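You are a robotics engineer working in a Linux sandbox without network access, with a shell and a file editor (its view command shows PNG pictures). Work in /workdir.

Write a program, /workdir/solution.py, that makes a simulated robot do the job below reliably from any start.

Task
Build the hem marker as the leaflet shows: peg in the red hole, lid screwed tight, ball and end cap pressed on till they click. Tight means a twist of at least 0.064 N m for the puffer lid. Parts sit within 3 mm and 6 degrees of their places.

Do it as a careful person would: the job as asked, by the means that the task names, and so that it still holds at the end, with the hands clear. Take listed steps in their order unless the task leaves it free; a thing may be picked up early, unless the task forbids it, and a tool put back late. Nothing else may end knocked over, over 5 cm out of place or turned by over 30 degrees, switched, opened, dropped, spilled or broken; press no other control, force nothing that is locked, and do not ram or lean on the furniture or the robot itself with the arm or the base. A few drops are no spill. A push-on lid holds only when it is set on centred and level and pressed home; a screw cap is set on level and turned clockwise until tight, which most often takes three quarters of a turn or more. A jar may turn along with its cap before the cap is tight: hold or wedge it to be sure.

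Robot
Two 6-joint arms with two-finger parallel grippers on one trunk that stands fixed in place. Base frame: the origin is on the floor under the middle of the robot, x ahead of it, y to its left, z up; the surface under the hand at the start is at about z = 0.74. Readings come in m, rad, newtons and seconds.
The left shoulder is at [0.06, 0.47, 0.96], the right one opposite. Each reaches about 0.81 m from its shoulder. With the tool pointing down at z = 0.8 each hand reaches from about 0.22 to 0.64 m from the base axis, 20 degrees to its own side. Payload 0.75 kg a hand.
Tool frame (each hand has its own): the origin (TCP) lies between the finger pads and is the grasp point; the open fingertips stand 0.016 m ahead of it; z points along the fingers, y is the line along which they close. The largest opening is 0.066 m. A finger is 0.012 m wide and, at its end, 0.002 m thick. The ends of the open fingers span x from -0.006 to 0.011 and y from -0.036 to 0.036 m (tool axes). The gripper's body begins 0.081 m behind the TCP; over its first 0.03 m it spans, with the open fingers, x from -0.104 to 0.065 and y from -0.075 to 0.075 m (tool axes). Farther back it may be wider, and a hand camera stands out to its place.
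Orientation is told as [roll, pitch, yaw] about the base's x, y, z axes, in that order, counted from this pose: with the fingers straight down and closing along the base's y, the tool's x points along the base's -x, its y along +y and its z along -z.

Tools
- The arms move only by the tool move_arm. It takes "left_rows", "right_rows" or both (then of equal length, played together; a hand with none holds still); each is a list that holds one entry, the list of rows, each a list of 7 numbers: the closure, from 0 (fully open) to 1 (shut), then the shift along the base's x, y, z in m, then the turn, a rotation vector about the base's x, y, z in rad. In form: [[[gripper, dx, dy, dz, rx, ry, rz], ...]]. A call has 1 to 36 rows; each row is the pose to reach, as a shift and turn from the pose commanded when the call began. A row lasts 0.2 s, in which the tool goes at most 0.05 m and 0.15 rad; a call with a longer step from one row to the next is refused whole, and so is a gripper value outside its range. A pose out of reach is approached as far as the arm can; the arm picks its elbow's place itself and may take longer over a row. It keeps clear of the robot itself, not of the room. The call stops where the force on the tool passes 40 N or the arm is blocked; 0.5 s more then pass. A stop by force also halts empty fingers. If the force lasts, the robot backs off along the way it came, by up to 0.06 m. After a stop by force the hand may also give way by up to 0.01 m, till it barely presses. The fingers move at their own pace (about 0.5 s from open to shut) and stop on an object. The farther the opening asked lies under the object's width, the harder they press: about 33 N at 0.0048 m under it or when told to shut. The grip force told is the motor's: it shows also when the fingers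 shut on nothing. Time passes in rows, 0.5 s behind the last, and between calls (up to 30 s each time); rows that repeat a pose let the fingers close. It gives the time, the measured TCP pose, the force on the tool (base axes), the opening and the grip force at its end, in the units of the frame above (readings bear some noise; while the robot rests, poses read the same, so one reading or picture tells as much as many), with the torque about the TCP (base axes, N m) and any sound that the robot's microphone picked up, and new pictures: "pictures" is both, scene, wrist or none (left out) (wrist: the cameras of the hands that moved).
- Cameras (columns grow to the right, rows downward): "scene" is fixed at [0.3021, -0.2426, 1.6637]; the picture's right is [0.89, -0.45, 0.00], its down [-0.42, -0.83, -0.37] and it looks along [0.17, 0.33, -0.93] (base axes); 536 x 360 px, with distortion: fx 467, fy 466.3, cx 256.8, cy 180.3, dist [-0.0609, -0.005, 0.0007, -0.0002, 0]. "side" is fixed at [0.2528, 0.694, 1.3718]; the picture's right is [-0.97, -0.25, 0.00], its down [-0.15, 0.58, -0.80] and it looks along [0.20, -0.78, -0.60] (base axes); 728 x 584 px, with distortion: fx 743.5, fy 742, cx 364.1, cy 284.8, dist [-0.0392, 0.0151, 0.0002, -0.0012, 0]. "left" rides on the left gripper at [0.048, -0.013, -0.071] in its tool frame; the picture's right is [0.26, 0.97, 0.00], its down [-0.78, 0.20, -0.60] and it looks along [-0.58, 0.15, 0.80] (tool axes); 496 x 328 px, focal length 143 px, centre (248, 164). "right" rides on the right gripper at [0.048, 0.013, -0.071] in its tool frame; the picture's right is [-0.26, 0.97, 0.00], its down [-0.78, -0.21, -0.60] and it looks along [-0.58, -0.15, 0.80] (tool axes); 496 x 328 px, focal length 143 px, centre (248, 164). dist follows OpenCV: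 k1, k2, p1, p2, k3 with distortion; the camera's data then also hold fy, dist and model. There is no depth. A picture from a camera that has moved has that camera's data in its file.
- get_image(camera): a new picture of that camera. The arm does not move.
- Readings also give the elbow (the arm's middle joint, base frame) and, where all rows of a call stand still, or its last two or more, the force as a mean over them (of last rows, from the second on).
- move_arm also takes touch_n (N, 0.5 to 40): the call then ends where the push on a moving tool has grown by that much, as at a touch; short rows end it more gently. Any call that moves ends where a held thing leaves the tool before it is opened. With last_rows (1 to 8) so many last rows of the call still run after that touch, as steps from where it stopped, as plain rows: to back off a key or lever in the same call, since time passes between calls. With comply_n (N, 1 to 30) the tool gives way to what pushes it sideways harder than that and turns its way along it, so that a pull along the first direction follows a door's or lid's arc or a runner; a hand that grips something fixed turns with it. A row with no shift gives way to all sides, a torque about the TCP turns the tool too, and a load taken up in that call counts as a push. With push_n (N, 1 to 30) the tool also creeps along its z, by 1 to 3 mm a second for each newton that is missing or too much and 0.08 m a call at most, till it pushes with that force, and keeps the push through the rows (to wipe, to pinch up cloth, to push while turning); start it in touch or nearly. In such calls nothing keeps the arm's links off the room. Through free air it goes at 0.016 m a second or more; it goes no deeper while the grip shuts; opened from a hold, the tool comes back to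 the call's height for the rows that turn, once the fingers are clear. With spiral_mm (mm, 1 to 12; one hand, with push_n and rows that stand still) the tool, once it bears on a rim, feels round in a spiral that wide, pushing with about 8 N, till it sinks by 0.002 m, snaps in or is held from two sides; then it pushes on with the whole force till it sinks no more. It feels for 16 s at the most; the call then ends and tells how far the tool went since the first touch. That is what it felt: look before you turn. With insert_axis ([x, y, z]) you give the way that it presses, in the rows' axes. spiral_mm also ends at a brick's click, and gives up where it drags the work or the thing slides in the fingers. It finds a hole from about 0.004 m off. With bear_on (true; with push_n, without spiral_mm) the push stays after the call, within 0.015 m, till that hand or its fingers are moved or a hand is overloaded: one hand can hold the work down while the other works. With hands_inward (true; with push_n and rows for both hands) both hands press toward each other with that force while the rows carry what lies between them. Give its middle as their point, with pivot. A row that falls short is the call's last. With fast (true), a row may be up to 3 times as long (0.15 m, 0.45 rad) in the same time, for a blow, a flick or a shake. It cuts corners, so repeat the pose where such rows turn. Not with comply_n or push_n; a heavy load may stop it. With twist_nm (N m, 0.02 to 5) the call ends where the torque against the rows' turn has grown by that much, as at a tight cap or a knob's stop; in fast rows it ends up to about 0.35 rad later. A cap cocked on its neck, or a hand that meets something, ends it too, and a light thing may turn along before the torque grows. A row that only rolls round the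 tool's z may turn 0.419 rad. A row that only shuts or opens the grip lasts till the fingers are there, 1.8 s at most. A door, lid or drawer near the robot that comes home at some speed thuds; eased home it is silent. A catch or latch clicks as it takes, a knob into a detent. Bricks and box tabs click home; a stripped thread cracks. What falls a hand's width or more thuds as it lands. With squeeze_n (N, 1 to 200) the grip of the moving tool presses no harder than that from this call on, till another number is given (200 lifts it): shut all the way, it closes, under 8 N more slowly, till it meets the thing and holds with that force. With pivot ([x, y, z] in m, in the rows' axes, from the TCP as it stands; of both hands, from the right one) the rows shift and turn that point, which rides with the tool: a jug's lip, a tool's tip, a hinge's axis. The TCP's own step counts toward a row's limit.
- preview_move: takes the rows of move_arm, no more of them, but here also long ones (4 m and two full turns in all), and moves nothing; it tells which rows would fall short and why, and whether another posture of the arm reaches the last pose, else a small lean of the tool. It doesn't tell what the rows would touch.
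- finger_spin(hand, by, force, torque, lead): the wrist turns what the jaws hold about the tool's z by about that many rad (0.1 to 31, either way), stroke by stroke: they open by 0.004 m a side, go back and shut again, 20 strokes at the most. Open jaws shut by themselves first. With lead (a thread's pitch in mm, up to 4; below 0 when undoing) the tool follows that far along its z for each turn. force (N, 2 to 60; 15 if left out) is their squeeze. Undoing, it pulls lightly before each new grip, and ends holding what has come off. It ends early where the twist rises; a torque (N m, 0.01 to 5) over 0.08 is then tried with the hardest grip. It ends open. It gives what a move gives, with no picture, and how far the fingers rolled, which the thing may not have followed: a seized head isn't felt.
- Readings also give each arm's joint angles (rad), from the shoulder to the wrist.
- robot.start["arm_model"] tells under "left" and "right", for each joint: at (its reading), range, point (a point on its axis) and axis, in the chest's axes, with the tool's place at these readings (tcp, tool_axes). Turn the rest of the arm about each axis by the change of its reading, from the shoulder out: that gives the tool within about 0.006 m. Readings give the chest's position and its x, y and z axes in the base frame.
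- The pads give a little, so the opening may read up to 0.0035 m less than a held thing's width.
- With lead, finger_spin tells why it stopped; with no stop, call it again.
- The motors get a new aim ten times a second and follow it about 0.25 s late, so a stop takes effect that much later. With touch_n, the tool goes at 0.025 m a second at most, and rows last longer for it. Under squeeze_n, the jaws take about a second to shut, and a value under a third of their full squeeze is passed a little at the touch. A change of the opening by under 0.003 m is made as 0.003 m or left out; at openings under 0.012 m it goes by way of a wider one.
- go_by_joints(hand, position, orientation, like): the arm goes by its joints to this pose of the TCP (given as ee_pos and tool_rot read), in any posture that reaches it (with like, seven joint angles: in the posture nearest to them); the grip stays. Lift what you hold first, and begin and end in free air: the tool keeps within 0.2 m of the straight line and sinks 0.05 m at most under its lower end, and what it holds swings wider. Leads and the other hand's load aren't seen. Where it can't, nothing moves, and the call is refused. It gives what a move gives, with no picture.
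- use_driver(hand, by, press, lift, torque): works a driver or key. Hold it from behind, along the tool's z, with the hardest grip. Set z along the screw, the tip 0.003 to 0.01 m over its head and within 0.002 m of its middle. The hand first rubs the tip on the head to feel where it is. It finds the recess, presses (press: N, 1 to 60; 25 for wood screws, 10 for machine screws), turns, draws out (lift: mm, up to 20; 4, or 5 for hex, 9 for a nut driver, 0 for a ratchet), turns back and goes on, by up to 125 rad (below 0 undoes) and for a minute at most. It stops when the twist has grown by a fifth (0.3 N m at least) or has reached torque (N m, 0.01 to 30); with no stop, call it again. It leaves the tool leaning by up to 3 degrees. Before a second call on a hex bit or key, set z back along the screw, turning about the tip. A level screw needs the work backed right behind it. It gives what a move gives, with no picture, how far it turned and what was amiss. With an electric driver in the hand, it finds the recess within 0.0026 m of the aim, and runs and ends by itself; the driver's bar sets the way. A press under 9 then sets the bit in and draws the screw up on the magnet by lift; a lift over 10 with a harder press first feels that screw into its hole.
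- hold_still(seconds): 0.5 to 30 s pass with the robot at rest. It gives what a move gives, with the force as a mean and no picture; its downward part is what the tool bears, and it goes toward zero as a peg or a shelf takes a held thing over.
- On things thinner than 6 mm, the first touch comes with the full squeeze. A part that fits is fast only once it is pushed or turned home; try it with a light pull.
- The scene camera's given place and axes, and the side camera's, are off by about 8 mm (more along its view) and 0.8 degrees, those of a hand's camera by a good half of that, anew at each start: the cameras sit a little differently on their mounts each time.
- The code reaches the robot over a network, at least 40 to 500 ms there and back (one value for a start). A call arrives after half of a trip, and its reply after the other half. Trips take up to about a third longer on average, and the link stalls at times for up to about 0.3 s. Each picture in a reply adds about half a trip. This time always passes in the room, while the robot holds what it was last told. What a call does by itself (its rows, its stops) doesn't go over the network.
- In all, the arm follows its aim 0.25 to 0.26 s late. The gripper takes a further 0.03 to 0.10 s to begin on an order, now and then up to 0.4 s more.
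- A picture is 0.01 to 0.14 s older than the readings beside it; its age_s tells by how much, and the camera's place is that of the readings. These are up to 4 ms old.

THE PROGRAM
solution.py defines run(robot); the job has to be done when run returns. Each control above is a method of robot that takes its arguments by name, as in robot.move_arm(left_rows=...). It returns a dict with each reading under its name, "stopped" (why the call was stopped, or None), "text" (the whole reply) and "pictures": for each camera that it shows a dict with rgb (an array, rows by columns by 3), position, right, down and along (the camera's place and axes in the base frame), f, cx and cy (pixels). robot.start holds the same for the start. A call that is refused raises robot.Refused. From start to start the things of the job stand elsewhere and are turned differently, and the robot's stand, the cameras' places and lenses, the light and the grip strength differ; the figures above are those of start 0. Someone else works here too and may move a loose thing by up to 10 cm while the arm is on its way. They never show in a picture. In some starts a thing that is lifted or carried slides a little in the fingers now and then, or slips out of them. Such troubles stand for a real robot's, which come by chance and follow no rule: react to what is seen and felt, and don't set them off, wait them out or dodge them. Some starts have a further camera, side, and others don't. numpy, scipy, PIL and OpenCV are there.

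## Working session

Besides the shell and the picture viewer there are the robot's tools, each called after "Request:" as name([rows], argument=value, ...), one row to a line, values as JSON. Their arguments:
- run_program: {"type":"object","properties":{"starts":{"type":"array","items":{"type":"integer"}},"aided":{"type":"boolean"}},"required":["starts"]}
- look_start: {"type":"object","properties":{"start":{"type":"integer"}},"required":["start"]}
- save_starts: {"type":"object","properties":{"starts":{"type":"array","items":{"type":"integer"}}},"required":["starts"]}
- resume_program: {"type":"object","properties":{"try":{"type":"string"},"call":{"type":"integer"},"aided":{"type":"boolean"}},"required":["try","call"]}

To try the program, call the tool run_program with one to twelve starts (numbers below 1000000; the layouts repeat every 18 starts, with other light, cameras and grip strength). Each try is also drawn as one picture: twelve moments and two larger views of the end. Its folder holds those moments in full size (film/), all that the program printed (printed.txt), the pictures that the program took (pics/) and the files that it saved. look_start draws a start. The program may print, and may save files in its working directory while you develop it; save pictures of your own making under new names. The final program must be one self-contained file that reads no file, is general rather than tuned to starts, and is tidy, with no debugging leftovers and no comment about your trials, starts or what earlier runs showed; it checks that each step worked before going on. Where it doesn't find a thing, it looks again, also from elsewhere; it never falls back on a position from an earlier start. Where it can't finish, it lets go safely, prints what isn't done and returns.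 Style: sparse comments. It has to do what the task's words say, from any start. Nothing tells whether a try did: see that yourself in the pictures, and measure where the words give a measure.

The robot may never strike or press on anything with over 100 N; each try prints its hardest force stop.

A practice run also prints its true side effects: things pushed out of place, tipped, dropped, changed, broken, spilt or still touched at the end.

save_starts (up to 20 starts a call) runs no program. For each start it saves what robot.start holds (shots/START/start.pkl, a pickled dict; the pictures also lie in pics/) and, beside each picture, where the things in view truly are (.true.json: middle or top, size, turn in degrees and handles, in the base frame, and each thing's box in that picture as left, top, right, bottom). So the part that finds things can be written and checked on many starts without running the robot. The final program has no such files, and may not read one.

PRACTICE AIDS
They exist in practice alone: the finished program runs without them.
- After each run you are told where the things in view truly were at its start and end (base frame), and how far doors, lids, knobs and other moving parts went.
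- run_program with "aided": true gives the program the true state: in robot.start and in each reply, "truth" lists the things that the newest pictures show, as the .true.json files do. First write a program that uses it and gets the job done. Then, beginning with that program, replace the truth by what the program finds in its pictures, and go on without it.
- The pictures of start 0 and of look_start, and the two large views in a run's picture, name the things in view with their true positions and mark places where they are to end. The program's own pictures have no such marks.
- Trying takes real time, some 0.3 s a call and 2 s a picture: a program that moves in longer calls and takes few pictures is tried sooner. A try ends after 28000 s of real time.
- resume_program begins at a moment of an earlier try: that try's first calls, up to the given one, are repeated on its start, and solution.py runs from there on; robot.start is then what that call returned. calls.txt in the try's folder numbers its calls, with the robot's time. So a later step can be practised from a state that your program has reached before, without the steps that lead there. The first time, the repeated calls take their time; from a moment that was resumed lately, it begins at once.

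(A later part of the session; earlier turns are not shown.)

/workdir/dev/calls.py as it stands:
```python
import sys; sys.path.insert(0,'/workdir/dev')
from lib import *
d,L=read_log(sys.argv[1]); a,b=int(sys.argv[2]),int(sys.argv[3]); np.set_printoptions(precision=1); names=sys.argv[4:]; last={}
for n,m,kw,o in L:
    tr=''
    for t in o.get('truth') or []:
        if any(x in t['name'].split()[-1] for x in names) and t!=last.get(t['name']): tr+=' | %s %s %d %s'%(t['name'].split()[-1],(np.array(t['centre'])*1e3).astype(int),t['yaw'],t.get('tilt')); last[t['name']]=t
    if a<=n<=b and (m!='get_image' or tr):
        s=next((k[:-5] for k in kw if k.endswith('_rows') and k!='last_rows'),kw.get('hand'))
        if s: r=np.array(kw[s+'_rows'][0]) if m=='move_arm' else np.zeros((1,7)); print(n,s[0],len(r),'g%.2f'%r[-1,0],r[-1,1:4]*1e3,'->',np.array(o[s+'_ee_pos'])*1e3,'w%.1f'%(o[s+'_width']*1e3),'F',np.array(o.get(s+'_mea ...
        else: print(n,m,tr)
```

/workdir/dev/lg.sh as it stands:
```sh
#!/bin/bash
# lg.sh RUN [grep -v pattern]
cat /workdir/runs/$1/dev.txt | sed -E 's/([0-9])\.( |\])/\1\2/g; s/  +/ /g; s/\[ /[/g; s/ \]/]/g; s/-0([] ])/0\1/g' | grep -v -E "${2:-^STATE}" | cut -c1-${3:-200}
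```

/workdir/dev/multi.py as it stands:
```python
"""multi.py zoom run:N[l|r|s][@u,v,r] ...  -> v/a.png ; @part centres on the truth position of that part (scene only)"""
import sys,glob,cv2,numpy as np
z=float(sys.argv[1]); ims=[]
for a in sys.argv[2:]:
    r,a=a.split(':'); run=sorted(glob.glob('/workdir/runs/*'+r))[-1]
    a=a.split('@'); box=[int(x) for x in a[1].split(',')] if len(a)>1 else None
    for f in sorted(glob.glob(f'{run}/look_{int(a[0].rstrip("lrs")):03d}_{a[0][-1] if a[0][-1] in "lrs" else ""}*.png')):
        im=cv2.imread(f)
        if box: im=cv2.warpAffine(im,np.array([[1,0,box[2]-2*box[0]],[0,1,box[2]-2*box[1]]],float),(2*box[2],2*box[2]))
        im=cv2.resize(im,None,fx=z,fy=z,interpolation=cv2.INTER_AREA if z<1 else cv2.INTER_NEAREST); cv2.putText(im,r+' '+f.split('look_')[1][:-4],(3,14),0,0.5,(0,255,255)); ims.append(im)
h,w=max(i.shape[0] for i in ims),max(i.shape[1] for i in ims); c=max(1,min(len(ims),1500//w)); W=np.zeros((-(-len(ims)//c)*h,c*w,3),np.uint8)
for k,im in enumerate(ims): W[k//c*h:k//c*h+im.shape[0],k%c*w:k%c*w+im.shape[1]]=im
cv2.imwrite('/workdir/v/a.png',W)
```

```bash
cd /workdir; dev/lg.sh 029_start91 '^zzz' 190 | grep -n -E "TODO|DROP|TROUBLE|PICK|REPLY|DRIFT" | head -50; dev/lg.sh 029_start91 '^zzz' 190 | awk '/ball FREE/{f=1} f' | head -50
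```

```text
3:TODO ['rule', 'cartridge', 'lid', 'ball', 'cap']
20:44 PICK rule left z [0 0.3 -1] at [323.8 196 759.7] t 123 cpu 26
27:53 DROP rule from [440.1 129.7 873.4] up [-0.7 -0.6 0.4]
28:54 REPLY ['heard: thud']
29:54 TROUBLE the rule slipped out of the fingers rul [496 124 746] y-135 t90
36:59 PICK rule left z [0.1 -0.1 -1] at [426 193.7 745.6] t 165 cpu 34
49:79 PICK rule left z [-0.1 0.3 -1] at [326.5 304.3 745.8] t 221 cpu 41
76:118 PICK peg left z [0.1 -0.7 -0.7] at [394.3 272 740] t 320 cpu 51
87:135 PICK peg left z [0.1 0.3 -1] at [375.9 199.8 747.8] t 371 cpu 57
111:169 PICK slider left z [0.3 0.5 -0.8] at [446.7 212 740] t 473 cpu 64
152:223 PICK puffer right z [0.2 -0.1 -1] at [430.8 -138.4 740.2] t 613 cpu 76
181:265 PICK cartridge right z [0.1 0.6 -0.8] at [506.1 -86.5 740.1] t 723 cpu 85
210:307 PICK lid right z [-0.1 0.4 -0.9] at [515.2 -218.1 740.1] t 827 cpu 92
217:316 DROP lid from [469.8 -121.8 851.1] up [0.2 0 1]
218:317 REPLY ['heard: thud']
219:317 TROUBLE the lid slipped out of the fingers lid [495 -189 755] y-143 t90
225:322 PICK lid right z [0.1 -0.1 -1] at [503.2 -201.5 755.1] t 867 cpu 95
305:482 PICK ball right z [-0.1 -0.3 -1] at [431.5 -243.5 759.6] t 1341 cpu 112
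317:498 DROP ball from [396.2 -15 923.7] up [-0.1 0 1]
336:519 REPLY ['heard: snap']
353:544 PICK cap right z [-0.2 0.7 -0.7] at [355.1 -109.7 740] t 1518 cpu 138
355:546 TROUBLE the cap is not where it was cap [414 -89 748] y-68 t0
361:552 PICK cap right z [0 0.7 -0.7] at [414 -91 740] t 1552 cpu 140
368:562 DROP cap from [341.5 14.5 906.8] up [0 -0.5 0.9]
369:563 REPLY ['heard: thud, thud']
370:563 TROUBLE the cap slipped out of the fingers cap [174 144 54] y-165 t180
375:568 REPLY ['heard: thud, thud']
382:581 TROUBLE the cap is not to be seen cap [174 144 54] y-165 t180
393:600 TROUBLE the cap is not to be seen cap [174 144 54] y-165 t180
406:620 TROUBLE the cap is not to be seen cap [174 144 54] y-165 t180
417:639 TROUBLE the cap is not to be seen cap [174 144 54] y-165 t180
428:658 TROUBLE the cap is not to be seen cap [174 144 54] y-165 t180
439:677 TROUBLE the cap is not to be seen cap [174 144 54] y-165 t180
452:697 TROUBLE the cap is not to be seen cap [174 144 54] y-165 t180
528 ball FREE q0.93 bal [396 -13 906] y122 t2 | lid [397 -12 875] y-169 t2 side [-0.1 -0.1] past 7.7 out 0.1 slant [0.4 0 0]
STATE 528 ball
533 look l cap 0.47/26 MISSING foot
535 look l MISSING foot MISSING cap
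537 lean l F [-2 1 0] peg [377 6 791] y-169 t145
539 look l cap 0.37/22 MISSING foot
528 POKE out 0.3 True peg [350 23 787] y-169 t145 | rul [362 44 795] y-31 t60
STATE 540 cap
543 look s foo 0.99/191 rul 0.13/43 peg 0.76/16 sli 0.25/104 puf 0.12/33 lid 0.15/22 bal 0.00/32
STATE 543 cap
544 look s foo 0.98/188 rul 0.13/43 peg 0.76/16 sli 0.24/100 puf 0.12/34 lid 0.15/22 bal 0.00/32
544 PICK cap right z [-0.2 0.7 -0.7] at [355.1 -109.7 740] t 1518 cpu 138
546 look r foo 0.97/48 bal 0.12/16 cap 0.96/36
546 TROUBLE the cap is not where it was cap [414 -89 748] y-68 t0
STATE 546 cap
547 anchor [0.3 0.2 -0.1] None
549 look s foo 0.99/188 rul 0.13/43 peg 0.76/16 sli 0.24/100 puf 0.12/34 lid 0.19/22 bal 0.00/32
552 look r foo 0.95/286 rul 0.04/34 sli 0.52/22 puf 0.13/19 cap 0.90/61
552 CLOSEUP cap m0.90/61 [0 -0.5 0 0 0 0] cap [414 -89 748] y-68 t0
552 PICK cap right z [0 0.7 -0.7] at [414 -91 740] t 1552 cpu 140
555 look r foo 0.98/133 rul 0.55/21 peg 0.00/26 sli 0.18/58 puf 0.23/38 lid 0.28/20 bal 0.14/45 cap 0.97/37
557 look r foo 0.91/136 rul 0.00/24 peg 0.03/25 sli 0.10/67 puf 0.09/44 lid 0.00/21 bal 0.33/56 cap 0.85/46
561 look r foo 0.93/43 rul 0.23/25 peg 0.16/28 sli 0.19/65 puf 0.20/46 lid 0.03/22 bal 0.33/60 cap 0.94/29
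561 held [1.1 0 1 0.3 1.4 -0.4] width 20.3
STATE 561 cap
561 FIT cap right tool z [0.3 0.6 -0.7]
562 DROP cap from [341.5 14.5 906.8] up [0 -0.5 0.9]
563 REPLY ['heard: thud, thud']
563 TROUBLE the cap slipped out of the fingers cap [174 144 54] y-165 t180
STATE 563 cap
564 anchor [0.1 -0.2 0] None
566 look s foo 0.99/188 rul 0.13/43 peg 0.76/16 sli 0.21/101 puf 0.12/34 lid 0.13/22 bal 0.00/32 MISSING cap
567 anchor [0 0 0] None
568 REPLY ['heard: thud, thud']
569 look l foo 0.92/161 rul 0.14/109 peg 0.02/18 sli 0.12/50 MISSING cap
571 look l foo 0.93/222 rul 0.20/108 peg 0.00/24 sli 0.03/83 lid 0.17/17 bal 0.47/24 MISSING cap
574 look r foo 0.94/23 MISSING cap
576 look r foo 0.97/155 rul 0.16/39 sli 0.03/66 puf 0.12/39 lid 0.05/28 bal 0.17/41 MISSING cap
578 look r foo 0.99/169 sli 0.01/44 puf 0.01/150 lid 0.19/89 bal 0.10/59 MISSING cap
581 look r foo 0.96/144 sli 0.55/28 puf 0.09/41 lid 0.00/25 bal 0.00/26 MISSING cap
581 TROUBLE the cap is not to be seen cap [174 144 54] y-165 t180
STATE 581 cap
582 anchor [-1.1 -0.5 -0.3] None
585 look s foo 0.98/188 rul 0.13/43 peg 0.70/16 sli 0.20/100 puf 0.09/33 lid 0.11/22 bal 0.00/32 MISSING cap
586 anchor [-0.2 0 0.1] None
588 look l foo 0.95/157 rul 0.07/94 peg 0.04/15 sli 0.08/48 MISSING cap
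590 look l foo 0.92/236 rul 0.18/109 peg 0.00/24 sli 0.06/84 lid 0.53/17 bal 0.44/24 MISSING cap
593 look r foo 0.94/20 MISSING cap
595 look r foo 0.98/154 rul 0.10/39 sli 0.04/62 puf 0.15/39 lid 0.02/28 bal 0.17/40 MISSING cap
597 look r foo 0.98/173 sli 0.03/55 puf 0.01/156 lid 0.17/91 bal 0.18/65 MISSING cap
```

```bash
cd /workdir/dev; python3 calls.py 029_start96 550 557; python3 calls.py 029_start91 528 534; python3 multi.py zoom 029_start96:550l 029_start91:528l 2>&1 | tail -2
```

```text
551 r 34 g0.24 [  18.6 -499.8  137.7] -> [ 417.5 -514.2 1046.3] w50.5 F [5. 2. 0.]  
552 r 22 g0.24 [-134.9   20.1  -12.4] -> [ 281.  -497.2 1039.2] w50.5 F [ 4. -0.  2.]  
553 l 4 g1.00 [0. 0. 0.] -> [465.4  48.1 930. ] w11.0 F [-2.  1.  1.]  
554 l 35 g1.00 [-146.8   41.4 -154.4] -> [314.5  77.7 799.5] w5.6 F [-6. -0. 18.]  
555 l 16 g1.00 [ 51.1 -46.2  35.2] -> [371.1  49.7 814.3] w4.6 F [-2.  6.  1.]  
557 l 1 g0.00 [0. 0. 0.] -> [371.3  47.7 813.8] w4.6 F [ 0. -1. -2.]  
529 r 30 g0.24 [  64.5 -385.7   60.1] -> [ 422.6 -407.3 1016.9] w50.4 F [4. 2. 0.]  
530 r 22 g0.24 [-142.2  -80.2   18.5] -> [ 279.9 -489.9 1039.3] w50.4 F [3. 0. 2.]  
531 l 4 g1.00 [0. 0. 0.] -> [424.9  39.6 876. ] w23.1 F [-1.  3.  4.]  
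532 l 32 g1.00 [-72.3  32.5 -72.9] -> [358.7  70.9 811.5] w10.9 F [ 1. -0. -0.]  
534 l 6 g1.00 [ 21.  -10.3   5.5] -> [373.   60.9 811.9] w10.9 F [-2.  2.  1.]  
    z=float(sys.argv[1]); ims=[]
ValueError: could not convert string to float: 'zoom'
```

```bash
cd /workdir; grep -n "def travel" -A12 old/solution_final_a.py; grep -n "def push_peg" -A16 old/solution_final_a.py; head -20 dev/multi.py; grep -n "travel(" src/*.py
```

```text
1342:    def travel(self, arm, T, width=None, pace=0.75):
1343-        """Goes to a pose by a free way."""
1344-        if width is not None:
1345-            arm.closure = np.clip(1 - width / FULL_WIDTH, 0, 1)
1346-        goal, reach = arm.hand.solve(T)
1347-        if reach > 0.595 or not arm.allows(goal):
1348-            raise Trouble(f'out of reach of the {arm.side} arm')
1349-        stops = self.room(arm).route(arm, goal, max(arm.width, width or 0))
1350-        self.follow(arm, np.vstack([arm.eased(pair, pace) for pair in zip(stops, stops[1:])]))
1351-
1352-    def glide(self, arm, T, pace=0.15, **options):
1353-        """Goes to a pose in a straight line."""
1354-        line = np.vstack([arm.hand.angles, arm.hand.follow([blend(arm.hand.T, T, t) for t in np.linspace(0, 1, 7)[1:]])])
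2110:    def push_peg(self):
2111-        """Pushes the peg home again: the slider on it works it outwards whenever it is rocked."""
2112-        peg = self.parts['peg']
2113-        cost, arm, spin, poke = self.choose_touch(PEG, POKES)
2114-        self.require(cost, 'reach the peg')
2115-        fitting = Fitting(self, arm, PEG, spin)
2116-
2117-        def tool(out):
2118-            return peg.parent.world() @ PEG.slump @ PEG.pose(out * MM) @ spin @ poke.T
2119-
2120-        self.park(self.other(arm))
2121-        self.travel(arm, tool(30), 0)
2122-        self.look(arm.side)
2123-        self.glide(arm, tool(12), pace=0.25)
2124-        self.look(arm.side)
2125-        for force in (1.5, 2.5, 3.5):
2126-            self.glide(arm, tool(0), free=False)
"""multi.py zoom run:N[l|r|s][@u,v,r] ...  -> v/a.png ; @part centres on the truth position of that part (scene only)"""
import sys,glob,cv2,numpy as np
z=float(sys.argv[1]); ims=[]
for a in sys.argv[2:]:
    r,a=a.split(':'); run=sorted(glob.glob('/workdir/runs/*'+r))[-1]
    a=a.split('@'); box=[int(x) for x in a[1].split(',')] if len(a)>1 else None
    for f in sorted(glob.glob(f'{run}/look_{int(a[0].rstrip("lrs")):03d}_{a[0][-1] if a[0][-1] in "lrs" else ""}*.png')):
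        im=cv2.imread(f)
        if box: im=cv2.warpAffine(im,np.array([[1,0,box[2]-2*box[0]],[0,1,box[2]-2*box[1]]],float),(2*box[2],2*box[2]))
        im=cv2.resize(im,None,fx=z,fy=z,interpolation=cv2.INTER_AREA if z<1 else cv2.INTER_NEAREST); cv2.putText(im,r+' '+f.split('look_')[1][:-4],(3,14),0,0.5,(0,255,255)); ims.append(im)
h,w=max(i.shape[0] for i in ims),max(i.shape[1] for i in ims); c=max(1,min(len(ims),1500//w)); W=np.zeros((-(-len(ims)//c)*h,c*w,3),np.uint8)
for k,im in enumerate(ims): W[k//c*h:k//c*h+im.shape[0],k%c*w:k%c*w+im.shape[1]]=im
cv2.imwrite('/workdir/v/a.png',W)
src/h_workshop.py:82:    def travel(self, arm, T, width=None, pace=0.75):
src/h_workshop.py:119:            self.travel(arm, arm.home)
src/h_workshop.py:222:                self.travel(arm, T)
src/h_workshop.py:251:                        self.travel(arm, T, FULL_WIDTH)
src/j_skills.py:14:        self.travel(arm, T @ grasp.T @ at(0, 0, -45), min(grasp.width + 26 * MM, FULL_WIDTH))
src/j_skills.py:72:        self.travel(arm, shifted(tool(), EZ * 0.03))
src/j_skills.py:155:            self.travel(arm, T, FULL_WIDTH)
src/j_skills.py:197:        self.travel(arm, fitting.pose(fitting.out()) @ grasp.T @ at(0, 0, -45), opening(grasp.width))
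src/j_skills.py:213:        self.travel(arm, tool(30), 0)
src/k_fitting.py:52:        shop.travel(arm, self.tool(depth + 0.02))
src/k_fitting.py:56:            shop.travel(eye, lookout, FULL_WIDTH)
src/k_fitting.py:217:        shop.travel(arm, self.tool(0) @ at(0, 0, -40), self.wide)
```

```bash
cd /workdir; for s in 81 90 91 92 93 94 96 97 98 100 101 102; do echo "== $s"; dev/lg.sh 029_start$s '^zzz' 150 | grep -E -B1 -A2 "DROP|left the tool" | grep -E "DROP|TROUBLE|PUT|FIT|left the" ; done
```

```text
== 81
543 FIT cap left tool z [0.7 -0.3 -0.7]
544 DROP cap from [586.9 202.4 797] up [-0.1 0 1]
545 TROUBLE the cap slipped out of the fingers cap [588 204 748] y-111 t0
== 90
110 PUT peg [441.9 212 747.7] up [1 0 0]
111 DROP peg from [365.9 218.8 770.8] up [0.8 0.1 0.6]
112 TROUBLE the peg slipped out of the fingers peg [765 423 8] y107 t90
== 91
52 FIT rule left tool z [0.8 -0.5 -0.3]
53 DROP rule from [440.1 129.7 873.4] up [-0.7 -0.6 0.4]
54 TROUBLE the rule slipped out of the fingers rul [496 124 746] y-135 t90
315 FIT lid right tool z [0.4 0.2 -0.9]
316 DROP lid from [469.8 -121.8 851.1] up [0.2 0 1]
317 TROUBLE the lid slipped out of the fingers lid [495 -189 755] y-143 t90
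498 DROP ball from [396.2 -15 923.7] up [-0.1 0 1]
561 FIT cap right tool z [0.3 0.6 -0.7]
562 DROP cap from [341.5 14.5 906.8] up [0 -0.5 0.9]
563 TROUBLE the cap slipped out of the fingers cap [174 144 54] y-165 t180
== 92
50 REPLY the held thing left the tool []
50 TROUBLE the rule slipped out of the fingers rul [327 1 760] y-173 t90
64 PUT rule [327.3 120.5 759.8] up [0 -1 0]
65 DROP rule from [347.1 -12.7 873.3] up [0 -1 -0.1]
66 TROUBLE the rule slipped out of the fingers rul [268 0 41] y-65 t70
== 93
86 FIT peg right tool z [0.4 0.9 -0.3]
87 DROP peg from [369.4 -39.6 806.9] up [0.9 -0.1 0.5]
88 TROUBLE the peg slipped out of the fingers peg [319 32 748] y96 t90
== 94
160 FIT slider left tool z [0.7 0.1 -0.7]
161 DROP slider from [470.7 197.5 951.8] up [-0.2 -0.3 0.9]
162 TROUBLE the slider slipped out of the fingers sli [603 294 761] y59 t0
252 FIT puffer right tool z [0.8 0.1 -0.7]
253 DROP puffer from [483.8 -185.1 841.5] up [0 0 1]
254 TROUBLE the puffer slipped out of the fingers puf [485 -188 762] y124 t0
583 FIT cap left tool z [0.4 -0.1 -0.9]
584 DROP cap from [439.8 132 909.1] up [0.5 0.1 0.9]
585 TROUBLE the cap slipped out of the fingers cap [389 158 748] y-50 t0
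== 96
88 PUT peg [376.8 198.9 747.7] up [1 0 0]
89 REPLY the held thing left the tool []
89 TROUBLE the peg slipped out of the fingers peg [362 248 748] y-63 t90
143 FIT slider left tool z [0.7 0 -0.7]
144 DROP slider from [452.6 194.2 810.7] up [-0.4 -0.7 0.6]
145 TROUBLE the slider slipped out of the fingers sli [466 170 761] y78 t0
== 97
87 PUT peg [463.3 229.7 747.7] up [1 0 0]
88 DROP peg from [490.2 219.8 791.3] up [0 0 1]
89 TROUBLE the peg slipped out of the fingers peg [487 224 762] y151 t2
== 98
89 PUT peg [436.4 260.1 747.7] up [1 0 0]
90 DROP peg from [440.4 219.3 788.4] up [0.9 -0.4 0.1]
91 TROUBLE the peg slipped out of the fingers peg [430 199 748] y-35 t90
106 FIT peg left tool z [0.9 -0.2 -0.3]
108 REPLY the held thing left the tool []
108 TROUBLE the peg slipped out of the fingers peg [596 390 734] y-154 t179
== 100
37 FIT rule right tool z [0.7 0 -0.7]
39 DROP rule from [523.4 -68.6 978.5] up [0 0 1]
40 TROUBLE the rule slipped out of the fingers rul [520 -68 845] y-88 t0
== 101
100 PUT peg [463.3 229.7 747.7] up [1 0 0]
101 DROP peg from [562.4 134.9 791.4] up [0 0 1]
102 TROUBLE the peg slipped out of the fingers peg [559 137 762] y4 t3
== 102
80 FIT rule left tool z [0.1 -1 -0.1]
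81 DROP rule from [415.5 91.6 821.4] up [0.3 -0.8 0.5]
82 TROUBLE the rule slipped out of the fingers rul [397 77 750] y150 t90
```

```bash
cd /workdir; cat src/c_vision.py; sed -n 150,230p src/e_belief.py
```

```text
# ---------------------------------------------------------------- pictures

TABLE_RGB = np.array([105., 121., 109.])


def sample(image, uv):
    flat = np.asarray(uv, np.float32).reshape(-1, 2)
    pad = 256 - len(flat) % 256
    grid = np.vstack([flat, np.zeros((pad, 2), np.float32)]).reshape(-1, 256, 2)
    out = cv2.remap(image, grid, None, cv2.INTER_LINEAR, borderMode=cv2.BORDER_REPLICATE)
    return out.reshape((-1,) + image.shape[2:])[:len(flat)].reshape(np.shape(uv)[:-1] + image.shape[2:])


def backdrop(light):
    return (cv2.medianBlur((light * 60 + 160).clip(0, 255).astype(np.uint8), 21) - 160.0) / 60


def camera_pose(picture):
    u, _, vt = np.linalg.svd(np.array([picture[k] for k in ('right', 'down', 'along')], float).T)
    return frame(picture['position'], u @ vt)


class Body:
    """A shape that rides on a node; one that is not fitted only hides others."""

    def __init__(self, shape, node, local=np.eye(4), fitted=True, grow=0.3 * MM):
        self.shape, self.node, self.local, self.fitted, self.grow = shape, node, local, fitted, grow

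    def world(self):
        return self.node.world() @ self.local


class Sight:
    """How bodies should show in a camera."""

    def __init__(self, picture, camera, bodies):
        self.f = np.array([picture['f'], picture.get('fy', picture['f'])], float)
        self.c = np.array([picture['cx'], picture['cy']], float) - 0.5
        self.camera, self.bodies, self.size = camera, bodies, np.array(np.shape(picture['rgb'])[1::-1])

    def pixels(self, Xc):
        return Xc[..., :2] / np.maximum(Xc[..., 2:], 1e-4) * self.f + self.c

    def project(self, X):
        return self.pixels(apply(inv(self.camera.world()), X))

    def inside(self, uv, border=3):
        return ((uv > border) & (uv < self.size - 1 - border)).all(-1)

    def covered(self, bodies):
        mask, to_camera = np.zeros(self.size[::-1], np.uint8), inv(self.camera.world())
        for body in bodies:
            for piece in body.shape:
                Xc = apply(to_camera @ body.world(), piece.points)
                if Xc[:, 2].min() > 0.01:
                    cv2.fillConvexPoly(mask, cv2.convexHull(self.pixels(Xc).round().astype(np.int32)), 1)
        return cv2.dilate(mask, np.ones((3, 3)))

    def unexplained(self):
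        return 1 - self.covered(self.bodies)

    def outlines(self, mover=None, only=None):
        """The visible outlines of all fitted bodies, or of those that a given node moves in the picture."""
        eye, screens = self.camera.world()[:3, 3], []
        for body in self.bodies:
            T = body.world()
            screens += [(body, piece, inv(T), apply(T, piece.centre) - eye)
                        for piece in body.shape if isinstance(piece, Solid)]
        rays, radii = np.array([s[3] for s in screens]), np.array([s[1].radius + 2 * s[0].grow for s in screens])
        found = []
        for body in self.bodies:
            still = mover and body.node.rides_on(mover) == self.camera.rides_on(mover)
            if still or not body.fitted or only and body.node not in only:
                continue
            outline = Outline(self, body.shape, body.world(), body)
            if outline.weight.sum() >= 4:
                X = apply(body.world(), outline.X)
                middle = X.mean(0) - eye
                apart = np.arccos(np.clip(rays @ unit(middle) / norm(rays), -1, 1))
                near = (apart < half_angle(radii, rays) + half_angle(norm(X - X.mean(0)).max(), middle))
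                seen = np.ones(len(X), bool)
                for k in np.nonzero(near & (norm(rays) - radii < norm(X - eye).max()))[0]:
                    owner, piece, N, _ = screens[k]
                    hidden = piece.hides(apply(N, eye), apply(N, X), -0.1 * MM if owner is body else owner.grow)
                    seen &= ~hidden | (owner is body and outline.piece == body.shape.index(piece))
                outline.keep(seen)
            if outline.weight.sum() >= 4:
                found.append(outline)
        return found


class View(Sight):
    """A picture, undistorted and balanced on the green table."""

    def __init__(self, picture, camera, bodies, table):
        super().__init__(picture, camera, bodies)
        rgb = np.asarray(picture['rgb'])[..., :3].astype(np.float32)
        if picture.get('dist') is not None:
            K = np.array([[self.f[0], 0, self.c[0]], [0, self.f[1], self.c[1]], [0, 0, 1]])
            rgb = cv2.undistort(rgb, K, np.asarray(picture['dist'], float))
        Xc = apply(inv(camera.world()), table)
        uv = self.pixels(Xc)
        u, v = uv[self.inside(uv) & (Xc[:, 2] > 0.03)].astype(int).T
        bare = rgb[v, u][self.unexplained()[v, u] > 0]
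        if len(bare) > 150:
            camera.gain = (TABLE_RGB / np.median(bare + 1, axis=0)).astype(np.float32)
        self.rgb, self.glare = rgb * camera.gain, ramp(rgb[..., :2].min(2), 225, 248)
        soft = cv2.GaussianBlur(self.rgb, (0, 0), 0.6) + 8
        self.light = np.log(soft.sum(2) / np.float32(TABLE_RGB.sum() + 24))
        self.red, self.blue = np.log(soft[..., 0] / soft[..., 1]), np.log(soft[..., 2] / soft[..., 1])
        self.maps = {}
        sums = cv2.blur(cv2.blur(np.dstack([self.like('table') * self.light, self.like('table')]), (31, 31)), (31, 31))
        self.light -= sums[..., 0] / (sums[..., 1] + 0.03)

    def like(self, colour):
        """How well each pixel fits a colour, from 0 to 1."""
        if colour not in self.maps:
            l, a, b = self.light, self.red, self.blue
            self.maps[colour] = {
                'table': lambda: ramp(np.hypot(a + 0.14, b + 0.11), 0.14, 0.08) * ramp(l, -1.1, -0.8),
                'navy': lambda: ramp(b, 0.0, 0.16) * ramp(a, -0.04, -0.14),
                'sky': lambda: ramp(b, 0.04, 0.24) * ramp(a, -0.22, -0.34) * ramp(l, -0.65, -0.35),
                'wood': lambda: ramp(a, -0.04, 0.12) * ramp(a, 0.55, 0.4) * ramp(b, -0.12, -0.3),
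                'brass': lambda: np.maximum(ramp(a, -0.06, 0.1) * ramp(a, 0.6, 0.45) * ramp(b, -0.15, -0.45),
                                            0.7 * self.glare),
                'red': lambda: ramp(a, 0.05, 0.45) * ramp(b + 0.5 * a, -0.2, 0.0),
                'orange': lambda: ramp(a, 0.15, 0.55) * ramp(b, 0.0, -0.18),
                'white': lambda: np.maximum(ramp(np.hypot(a, b) - 0.25 * l.clip(0.1), 0.11, 0.03) * ramp(l, -0.5, -0.15),
                                            0.7 * self.glare),
                'steel': lambda: ramp(np.hypot(a, b), 0.14, 0.06),
                'void': lambda: ramp(backdrop(l) - l, 0.08, 0.4),
                'black': lambda: ramp(l, -0.15, -0.45) * ramp(np.hypot(a, b) + 0.1 * l, 0.13, 0.06),
            }[colour]().astype(np.float32)
        return self.maps[colour]


def half_angle(radius, ray):
    return np.where(radius < norm(ray), np.arcsin(np.minimum(radius / norm(ray), 1)), np.pi)


class Outline:
    """Points along the edges of a shape as a view should show them, and where they are found."""

    def __init__(self, view, shape, T, body=None, spacing=2.0):
        self.view, self.shape, self.body = view, shape, body
        M = inv(view.camera.world()) @ T
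        eye, edges = inv(M)[:3, 3], []
        for k, piece in enumerate(shape):
            ends, rim = piece.edges(eye)
            edges.append(np.c_[piece.points[ends].reshape(-1, 6), np.tile([*piece.centre, k], (len(rim), 1)), rim])
        edges = np.vstack(edges)
        a, b = apply(M, edges[:, :3]), apply(M, edges[:, 3:6])
        length = norm(view.pixels(a) - view.pixels(b))
        count = np.where(np.maximum(a[:, 2], b[:, 2]) > 0.01, np.clip(np.round(length / spacing), 1, 70), 0).astype(int)
        i = np.repeat(np.arange(len(edges)), count)
        t = (np.arange(len(i)) - np.repeat(np.cumsum(count) - count, count) + 0.5) / count[i]
        self.along = edges[i, 3:6] - edges[i, :3]
        self.X = edges[i, :3] + self.along * t[:, None]
        self.inward, self.piece, self.rim = edges[i, 6:9] - self.X, edges[i, 9].astype(int), edges[i, 10] > 0
        self.weight = np.minimum(length[i] / count[i] / spacing, 1)
        self.place(T)
        self.target, self.trust, self.noise = self.uv, np.zeros(len(i)), 1.0
        self.keep((self.depth > 0.015) & view.inside(self.uv))

    def keep(self, which):
        for name in ('X', 'along', 'inward', 'piece', 'rim', 'weight', 'uv', 'depth', 'normal', 'target', 'trust'):
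            setattr(self, name, getattr(self, name)[which])

    def place(self, T):
        M = inv(self.view.camera.world()) @ T
        Xc = apply(M, np.array([self.X, self.X + self.along * 1e-3, self.X + self.inward * 1e-3]))
        self.uv, along, inward = self.view.pixels(Xc)
        normal = (along - self.uv)[:, ::-1] * (1, -1) / (norm(along - self.uv)[:, None] + 1e-12)
        self.normal = normal * np.where((normal * (inward - self.uv)).sum(1) > 0, -1, 1)[:, None]
        self.depth = Xc[0, :, 2]

    def contrast(self, uv, reach=1.4, which=slice(None)):
        """At places uv (points by candidates by 2): how much more of its colour lies inside than outside."""
        out = np.zeros(uv.shape[:2], np.float32)
        colours, rim = np.array([str(piece.colour) for piece in self.shape])[self.piece[which]], self.rim[which]
        for colour in set(colours[rim]):
            i = rim & (colours == colour)
            step, like = self.normal[which][i, None] * reach, self.view.like(colour)
            out[i] = sample(like, uv[i] - step) - sample(like, uv[i] + step)
        return out

    def sparse(self, most=120):
        pick = np.nonzero(self.rim)[0]
        return pick[::len(pick) // most + 1]

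    def slide(self, radius):
        """Finds the shift of the whole outline in the picture that fits its colours best."""
        pick, step = self.sparse(), max(1.0, radius / 12)
        self.trust, self.noise = np.zeros(len(self.X)), 2 + step
        if self.weight[pick].sum() < 3:
            return 0.0
        g = np.arange(-np.ceil(radius / step), np.ceil(radius / step) + 0.1) * step
        shifts = np.stack(np.meshgrid(g, g), -1).reshape(-1, 2)
        contrast = self.contrast(self.uv[pick, None] + shifts, 1.0 + 0.6 * step, pick)
        fit = self.weight[pick] @ contrast / self.weight[pick].sum()
        best = np.argmax(fit * (1 - 0.15 * (shifts ** 2).sum(1) / radius ** 2))
        self.target = self.uv + shifts[best]
        self.trust[pick] = self.weight[pick] * ramp(fit[best], 0.08, 0.25)
        return float(fit[best])

    def snap(self, radius):
        """Finds for each point the nearest fitting edge in the picture."""
        s = np.arange(-radius - 1, radius + 1.01, 0.5)
        line = self.uv[:, None] + self.normal[:, None] * s[:, None]
        side = self.normal[:, None, ::-1] * (0.7, -0.7)
        rgb = (sample(self.view.rgb, line + side) + sample(self.view.rgb, line - side)) / 2
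        slope = norm(rgb[:, 2:] - rgb[:, :-2])
        before, mid, after = slope[:, :-2], slope[:, 1:-1], slope[:, 2:]
        s = s[2:-2]
        strength = ramp(mid / (rgb[:, 2:-2].mean(2) + 25), 0.03, 0.22) * (mid >= before) * (mid > after)
        match = np.where(self.rim[:, None], 0.35 + 0.65 * ramp(self.contrast(line[:, 2:-2]), -0.05, 0.45), 0.7)
        worth = np.sqrt(strength) * match
        i, k = np.arange(len(line)), np.argmax(worth * np.exp(-0.7 * (s / radius) ** 2), axis=1)
        bend = np.minimum(before + after - 2 * mid, -1e-6)[i, k]
        self.target = self.uv + self.normal * (s[k] + 0.25 * np.clip((before - after)[i, k] / bend, -2, 2))[:, None]
        self.trust, self.noise = self.weight * worth[i, k], 0.7

    def misses(self):
        """The misses along the normals in pixels, and their change with a twist of the body about its origin."""
        view, C, T = self.view, self.view.camera.world(), self.body.world()
        Xc = apply(inv(C) @ T, self.X)
        g = self.normal * view.f / Xc[:, 2:]
        g = np.c_[g, -(g * Xc[:, :2]).sum(1) / Xc[:, 2]] @ C[:3, :3].T
        return ((view.pixels(Xc) - self.target) * self.normal).sum(1), np.c_[g, np.cross(self.X @ T[:3, :3].T, g)]

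    def twist(self):
        origin = self.body.world()[:3, 3]
        return self.body.node.twist(origin) - self.view.camera.twist(origin)

    def doubt(self, cover):
        """By how many pixels the outline may be off."""
        J, G = self.misses()[1], self.twist()
        return np.sqrt(((J @ (G @ cover @ G.T)) * J).sum(1).max())

    def evidence(self, tolerance):
        """What the targets tell of the twist, allowing that the outline is a little swollen or displaced."""
        miss, J = self.misses()
        w = self.trust / (1 + (miss / tolerance) ** 2) ** 2 / self.noise ** 2 / (1 + self.trust.sum() / 200)
        slack = np.hypot(0.2 * self.noise, 0.1 * MM * self.view.f[0] / self.depth.mean())
        J = np.c_[J, self.rim * 1.5, self.normal]
        H, e = J.T @ (J * w[:, None]), J.T @ (w * miss)
        K = H[:6, 6:] @ np.linalg.inv(H[6:, 6:] + np.eye(3) / slack ** 2)
        return H[:6, :6] - K @ H[6:, :6], e[:6] - K @ e[6:]

    def quality(self):
        """The share of the outline that lies on an edge of the picture."""
        hit = (np.abs(self.misses()[0]) < 0.9) & (self.trust > 0.25 * self.weight)
        share = self.weight * np.where(self.rim, 1, 0.3)
        return float(share @ hit / share.sum())


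class Belief:
    """All uncertain poses with their joint covariance, corrected by pictures."""

    def __init__(self):
        self.nodes, self.cover = [], np.zeros((0, 0))

    def enrol(self, node):
        self.nodes.append(node)
        self.cover = np.pad(self.cover, (0, node.size))
        return slice(len(self.cover) - node.size, len(self.cover))

    def memory(self):
        return self.cover.copy(), [dict(vars(node)) for node in self.nodes]

    def recall(self, memory):
        self.cover = memory[0].copy()
        for node, fields in zip(self.nodes, memory[1]):
            vars(node).update(fields)

    def settle(self, outlines, tolerances, moved):
        """Two steps towards the poses that meet the targets; returns the covariance that would follow."""
        twists = [outline.twist() for outline in outlines]
        for _ in range(2):
            A, b = np.zeros_like(self.cover), np.zeros(len(moved))
            for outline, G, tolerance in zip(outlines, twists, tolerances):
                H, e = outline.evidence(tolerance)
                A += G.T @ H @ G
                b -= G.T @ e
            cover = np.linalg.solve(np.eye(len(b)) + self.cover @ A, self.cover)
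            step = cover @ (b + A @ moved) - moved
            moved += step
            for node in self.nodes:
                node.move(step[node.slot])
        return (cover + cover.T) / 2

    def fit(self, views):
        """Fits all poses to the views, coarsely by colour, then by edges; returns the outlines."""
        moved = np.zeros(len(self.cover))
        outlines = [outline for view in views for outline in view.outlines()]
        radii = np.minimum([2.6 * outline.doubt(self.cover) for outline in outlines], 48)
        if (radii > 4).any():
            while (radii > 4).any():
                for outline, radius in zip(outlines, radii):
                    outline.place(outline.body.world())
                    outline.slide(radius) if radius > 4 else outline.snap(3)
                self.settle(outlines, 0.7 * radii.clip(3), moved)
                radii = radii / 2.2
            outlines = [outline for view in views for outline in view.outlines()]
        for radius in (3.5, 2.5, 1.5, 1.5):
            for outline in outlines:
                outline.place(outline.body.world())
                outline.snap(radius)
            sound = [outline for outline in outlines if radius > 2 or outline.quality() > 0.3]
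            cover = self.settle(sound, [0.6 * radius] * len(sound), moved)
        self.cover = cover
        return outlines


def hunt(views, node, play, count=2000):
    """Searches widely for where a node's outlines fit the colours best; returns that fit."""
    rng, best = np.random.default_rng(0), 0.0
    for reach in (2.2, 1.6, 1.3):
        tries = rng.uniform(-1, 1, (count, play.shape[1])) @ play.T
        tries[0] = 0
        total, weight = np.zeros(count), 6.0
        for outline in [outline for view in views for outline in view.outlines(node)]:
            pick, G = outline.sparse(), outline.twist()[:, node.slot]
            if len(pick):
                T, C = outline.body.world(), outline.view.camera.world()
                twists = tries @ G.T
                arms = outline.X[pick] @ T[:3, :3].T
                swept = np.cross(twists[:, 3:], arms[:, None])
                X = T[:3, 3] + arms[:, None] + twists[:, :3] + swept + np.cross(twists[:, 3:], swept) / 2
                share = outline.weight[pick] * outline.weight[outline.rim].sum() / outline.weight[pick].sum()
                total += share @ outline.contrast(outline.view.pixels(apply(inv(C), X)), reach, pick)
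                weight += share.sum()
        node.move(tries[np.argmax(total)])
        play, count, best = play * 0.3, 400, float(total.max() / weight)
    return best
```

```bash
cd /workdir; dev/lg.sh 029_start102 '^STATE' 170 | sed -n '/DROP/,$p' | head -14;  dev/lg.sh 029_start92 '^STATE' 170 | sed -n '/slipped/,$p' | head -24; ls runs/029_start102/look_08* runs/029_start102/look_09*; cd dev; python3 calls.py 029_start92 50 50; python3 calls.py 029_start96 89 89; python3 calls.py 029_start98 108 108;python3 calls.py 029_start97 88 95; python3 calls.py 029_start90 111 112
```

```text
81 DROP rule from [415.5 91.6 821.4] up [0.3 -0.8 0.5]
82 TROUBLE the rule slipped out of the fingers rul [397 77 750] y150 t90
83 anchor [-0.3 1 -0.1] None
85 look s foo 0.94/244 rul 0.98/114 peg 0.85/21 sli 0.73/122 puf 0.92/81 lid 0.99/30 bal 0.97/33
86 anchor [0 0 0] None
88 look r foo 0.85/158 rul 0.96/288 peg 0.88/51 sli 0.84/63 puf 0.78/188
88 CLOSEUP rule m0.96/288 [0.3 0 189.8 8.9 179.7 0.3] rul [397 77 750] y150 t90
88 TROUBLE no way to take the rule rul [397 77 750] y150 t90
89 anchor [0.2 0.8 0.2] None
91 look s foo 0.94/244 rul 0.99/115 peg 0.86/21 sli 0.77/122 puf 0.92/81 lid 0.99/30 bal 0.96/33
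92 look s foo 0.96/244 rul 1.00/115 peg 0.87/21 sli 0.75/122 puf 0.92/81 lid 0.98/30 bal 0.96/33
93 anchor [-0.3 0.2 -0.1] None
95 look l foo 0.95/235 rul 0.87/310 sli 0.94/187 puf 0.90/22 car 0.97/32 lid 0.98/45
95 CLOSEUP rule m0.86/310 [0.2 0.1 -0.2 0 0 0] rul [397 77 750] y150 t90
50 TROUBLE the rule slipped out of the fingers rul [327 1 760] y-173 t90
51 anchor [0.6 -0.5 0.2] None
53 look s foo 0.86/256 rul 0.94/106 peg 1.00/22 sli 0.78/129 puf 0.84/77 lid 0.99/32 bal 0.93/33
55 look l foo 0.95/258 rul 0.54/329 peg 0.93/89 sli 1.00/110 puf 0.93/251 lid 1.00/41 bal 1.00/18
55 CLOSEUP rule m0.52/329 [-1 -18.6 46.1 -4 -0.4 2] rul [327 1 760] y-173 t90
55 PICK rule left z [0 -0.5 -0.9] at [319.7 49.3 763] t 152 cpu 41
58 look l foo 1.00/198 rul 0.57/242 puf 0.96/107 car 1.00/26 lid 0.98/92 bal 1.00/29
60 look l foo 0.96/126 rul 0.57/261 puf 1.00/101 car 1.00/30 lid 0.89/99 bal 1.00/15
64 look l foo 0.98/110 rul 0.48/203 puf 1.00/20 lid 0.94/87 bal 0.92/33
64 held [-3.4 -0.3 1 -0.6 2.4 0] width 19.1
64 PUT rule [327.3 120.5 759.8] up [0 -1 0]
65 DROP rule from [347.1 -12.7 873.3] up [0 -1 -0.1]
66 REPLY ['heard: thud, thud']
66 TROUBLE the rule slipped out of the fingers rul [268 0 41] y-65 t70
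67 anchor [0.4 -0.5 0.2] None
69 look s foo 0.88/256 peg 1.00/22 sli 0.82/129 puf 0.84/77 lid 0.99/32 bal 0.98/33 MISSING rule
71 look l foo 0.94/180 rul 0.87/19 peg 0.86/35 sli 0.98/140 puf 0.94/104 bal 0.75/39
73 anchor [0 0 0] None
75 look r car 1.00/45 MISSING rule
78 look l foo 0.95/181 rul 0.79/16 peg 0.88/35 sli 0.97/140 puf 0.87/104 bal 0.76/39
78 CLOSEUP rule m0.79/16 [-1.8 -0.1 0.2 -0.1 0.9 0] rul [268 0 41] y-64 t70
78 PICK rule right z [0.7 0 -0.7] at [495.2 -257.9 760.3] t 232 cpu 57
82 look r foo 0.91/70 puf 0.83/401 car 1.00/39 lid 0.94/57 bal 0.83/55 cap 1.00/21 MISSING rule
82 TROUBLE the rule is not where it was rul [268 0 41] y-64 t70
runs/029_start102/look_080_left.png
runs/029_start102/look_085_scene.png
runs/029_start102/look_088_right.png
runs/029_start102/look_091_scene.png
runs/029_start102/look_092_scene.png
runs/029_start102/look_095_left.png
runs/029_start102/look_098_scene.png
runs/029_start102/look_099_scene.png
50 l 7 g1.00 [ 2.  -4.  46.1] -> [330.3   5.7 797.6] w0.0 F [-1.  0. -0.] stopped in row 7 (left hand): the held thing left the tool; the commanded pose is now the measured one 
89 l 36 g1.00 [-27.1  91.  -19.9] -> [361.2 227.1 775.1] w0.0 F [ 1. -0.  2.] stopped in row 36 (left hand): the held thing left the tool; the commanded pose is now the measured one 
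108 l 23 g1.00 [ 79.4 -29.2  82.8] -> [548.8 307.3 845.8] w0.0 F [2. 0. 2.] stopped in row 13 (left hand): the held thing left the tool; the commanded pose is now the measured one 
88 l 5 g1.00 [ 4.   4.2 -7.6] -> [497.3 233.8 795.3] w14.7 F [-4.  1.  2.]  
89 l 9 g1.00 [0. 0. 0.] -> [497.3 233.5 795.4] w3.8 F [-4.  1.  2.]  
90 l 1 g0.00 [0. 0. 0.] -> [496.9 233.7 795.1] w3.8 F [-2. -0. -0.]  
91 l 29 g1.00 [-225.6  254.3  237.1] -> [ 278.2  485.  1041.4] w3.8 F [4. 0. 1.]  
93 l 19 g0.00 [  82.3 -319.2 -104.7] -> [357.4 172.8 931.1] w66.0 F [-4.  4.  0.]  
95 l 21 g0.00 [117.1  74.3 -26.4] -> [469.2 242.5 903.2] w66.0 F [-6.  1. -0.]  
111 l 33 g1.00 [-46.6 100.6 -36.3] -> [362.9 208.8 772.7] w14.4 F [ 1. -1.  2.]  
112 l 9 g1.00 [0. 0. 0.] -> [360.9 210.7 770.8] w0.0 F [-0. -1.  1.]  
```

```bash
cd /workdir/dev; python3 multi.py 0.7 029_start92:53s 029_start92:55l 029_start102:85s 029_start102:88r
```

```text
(no output)
```

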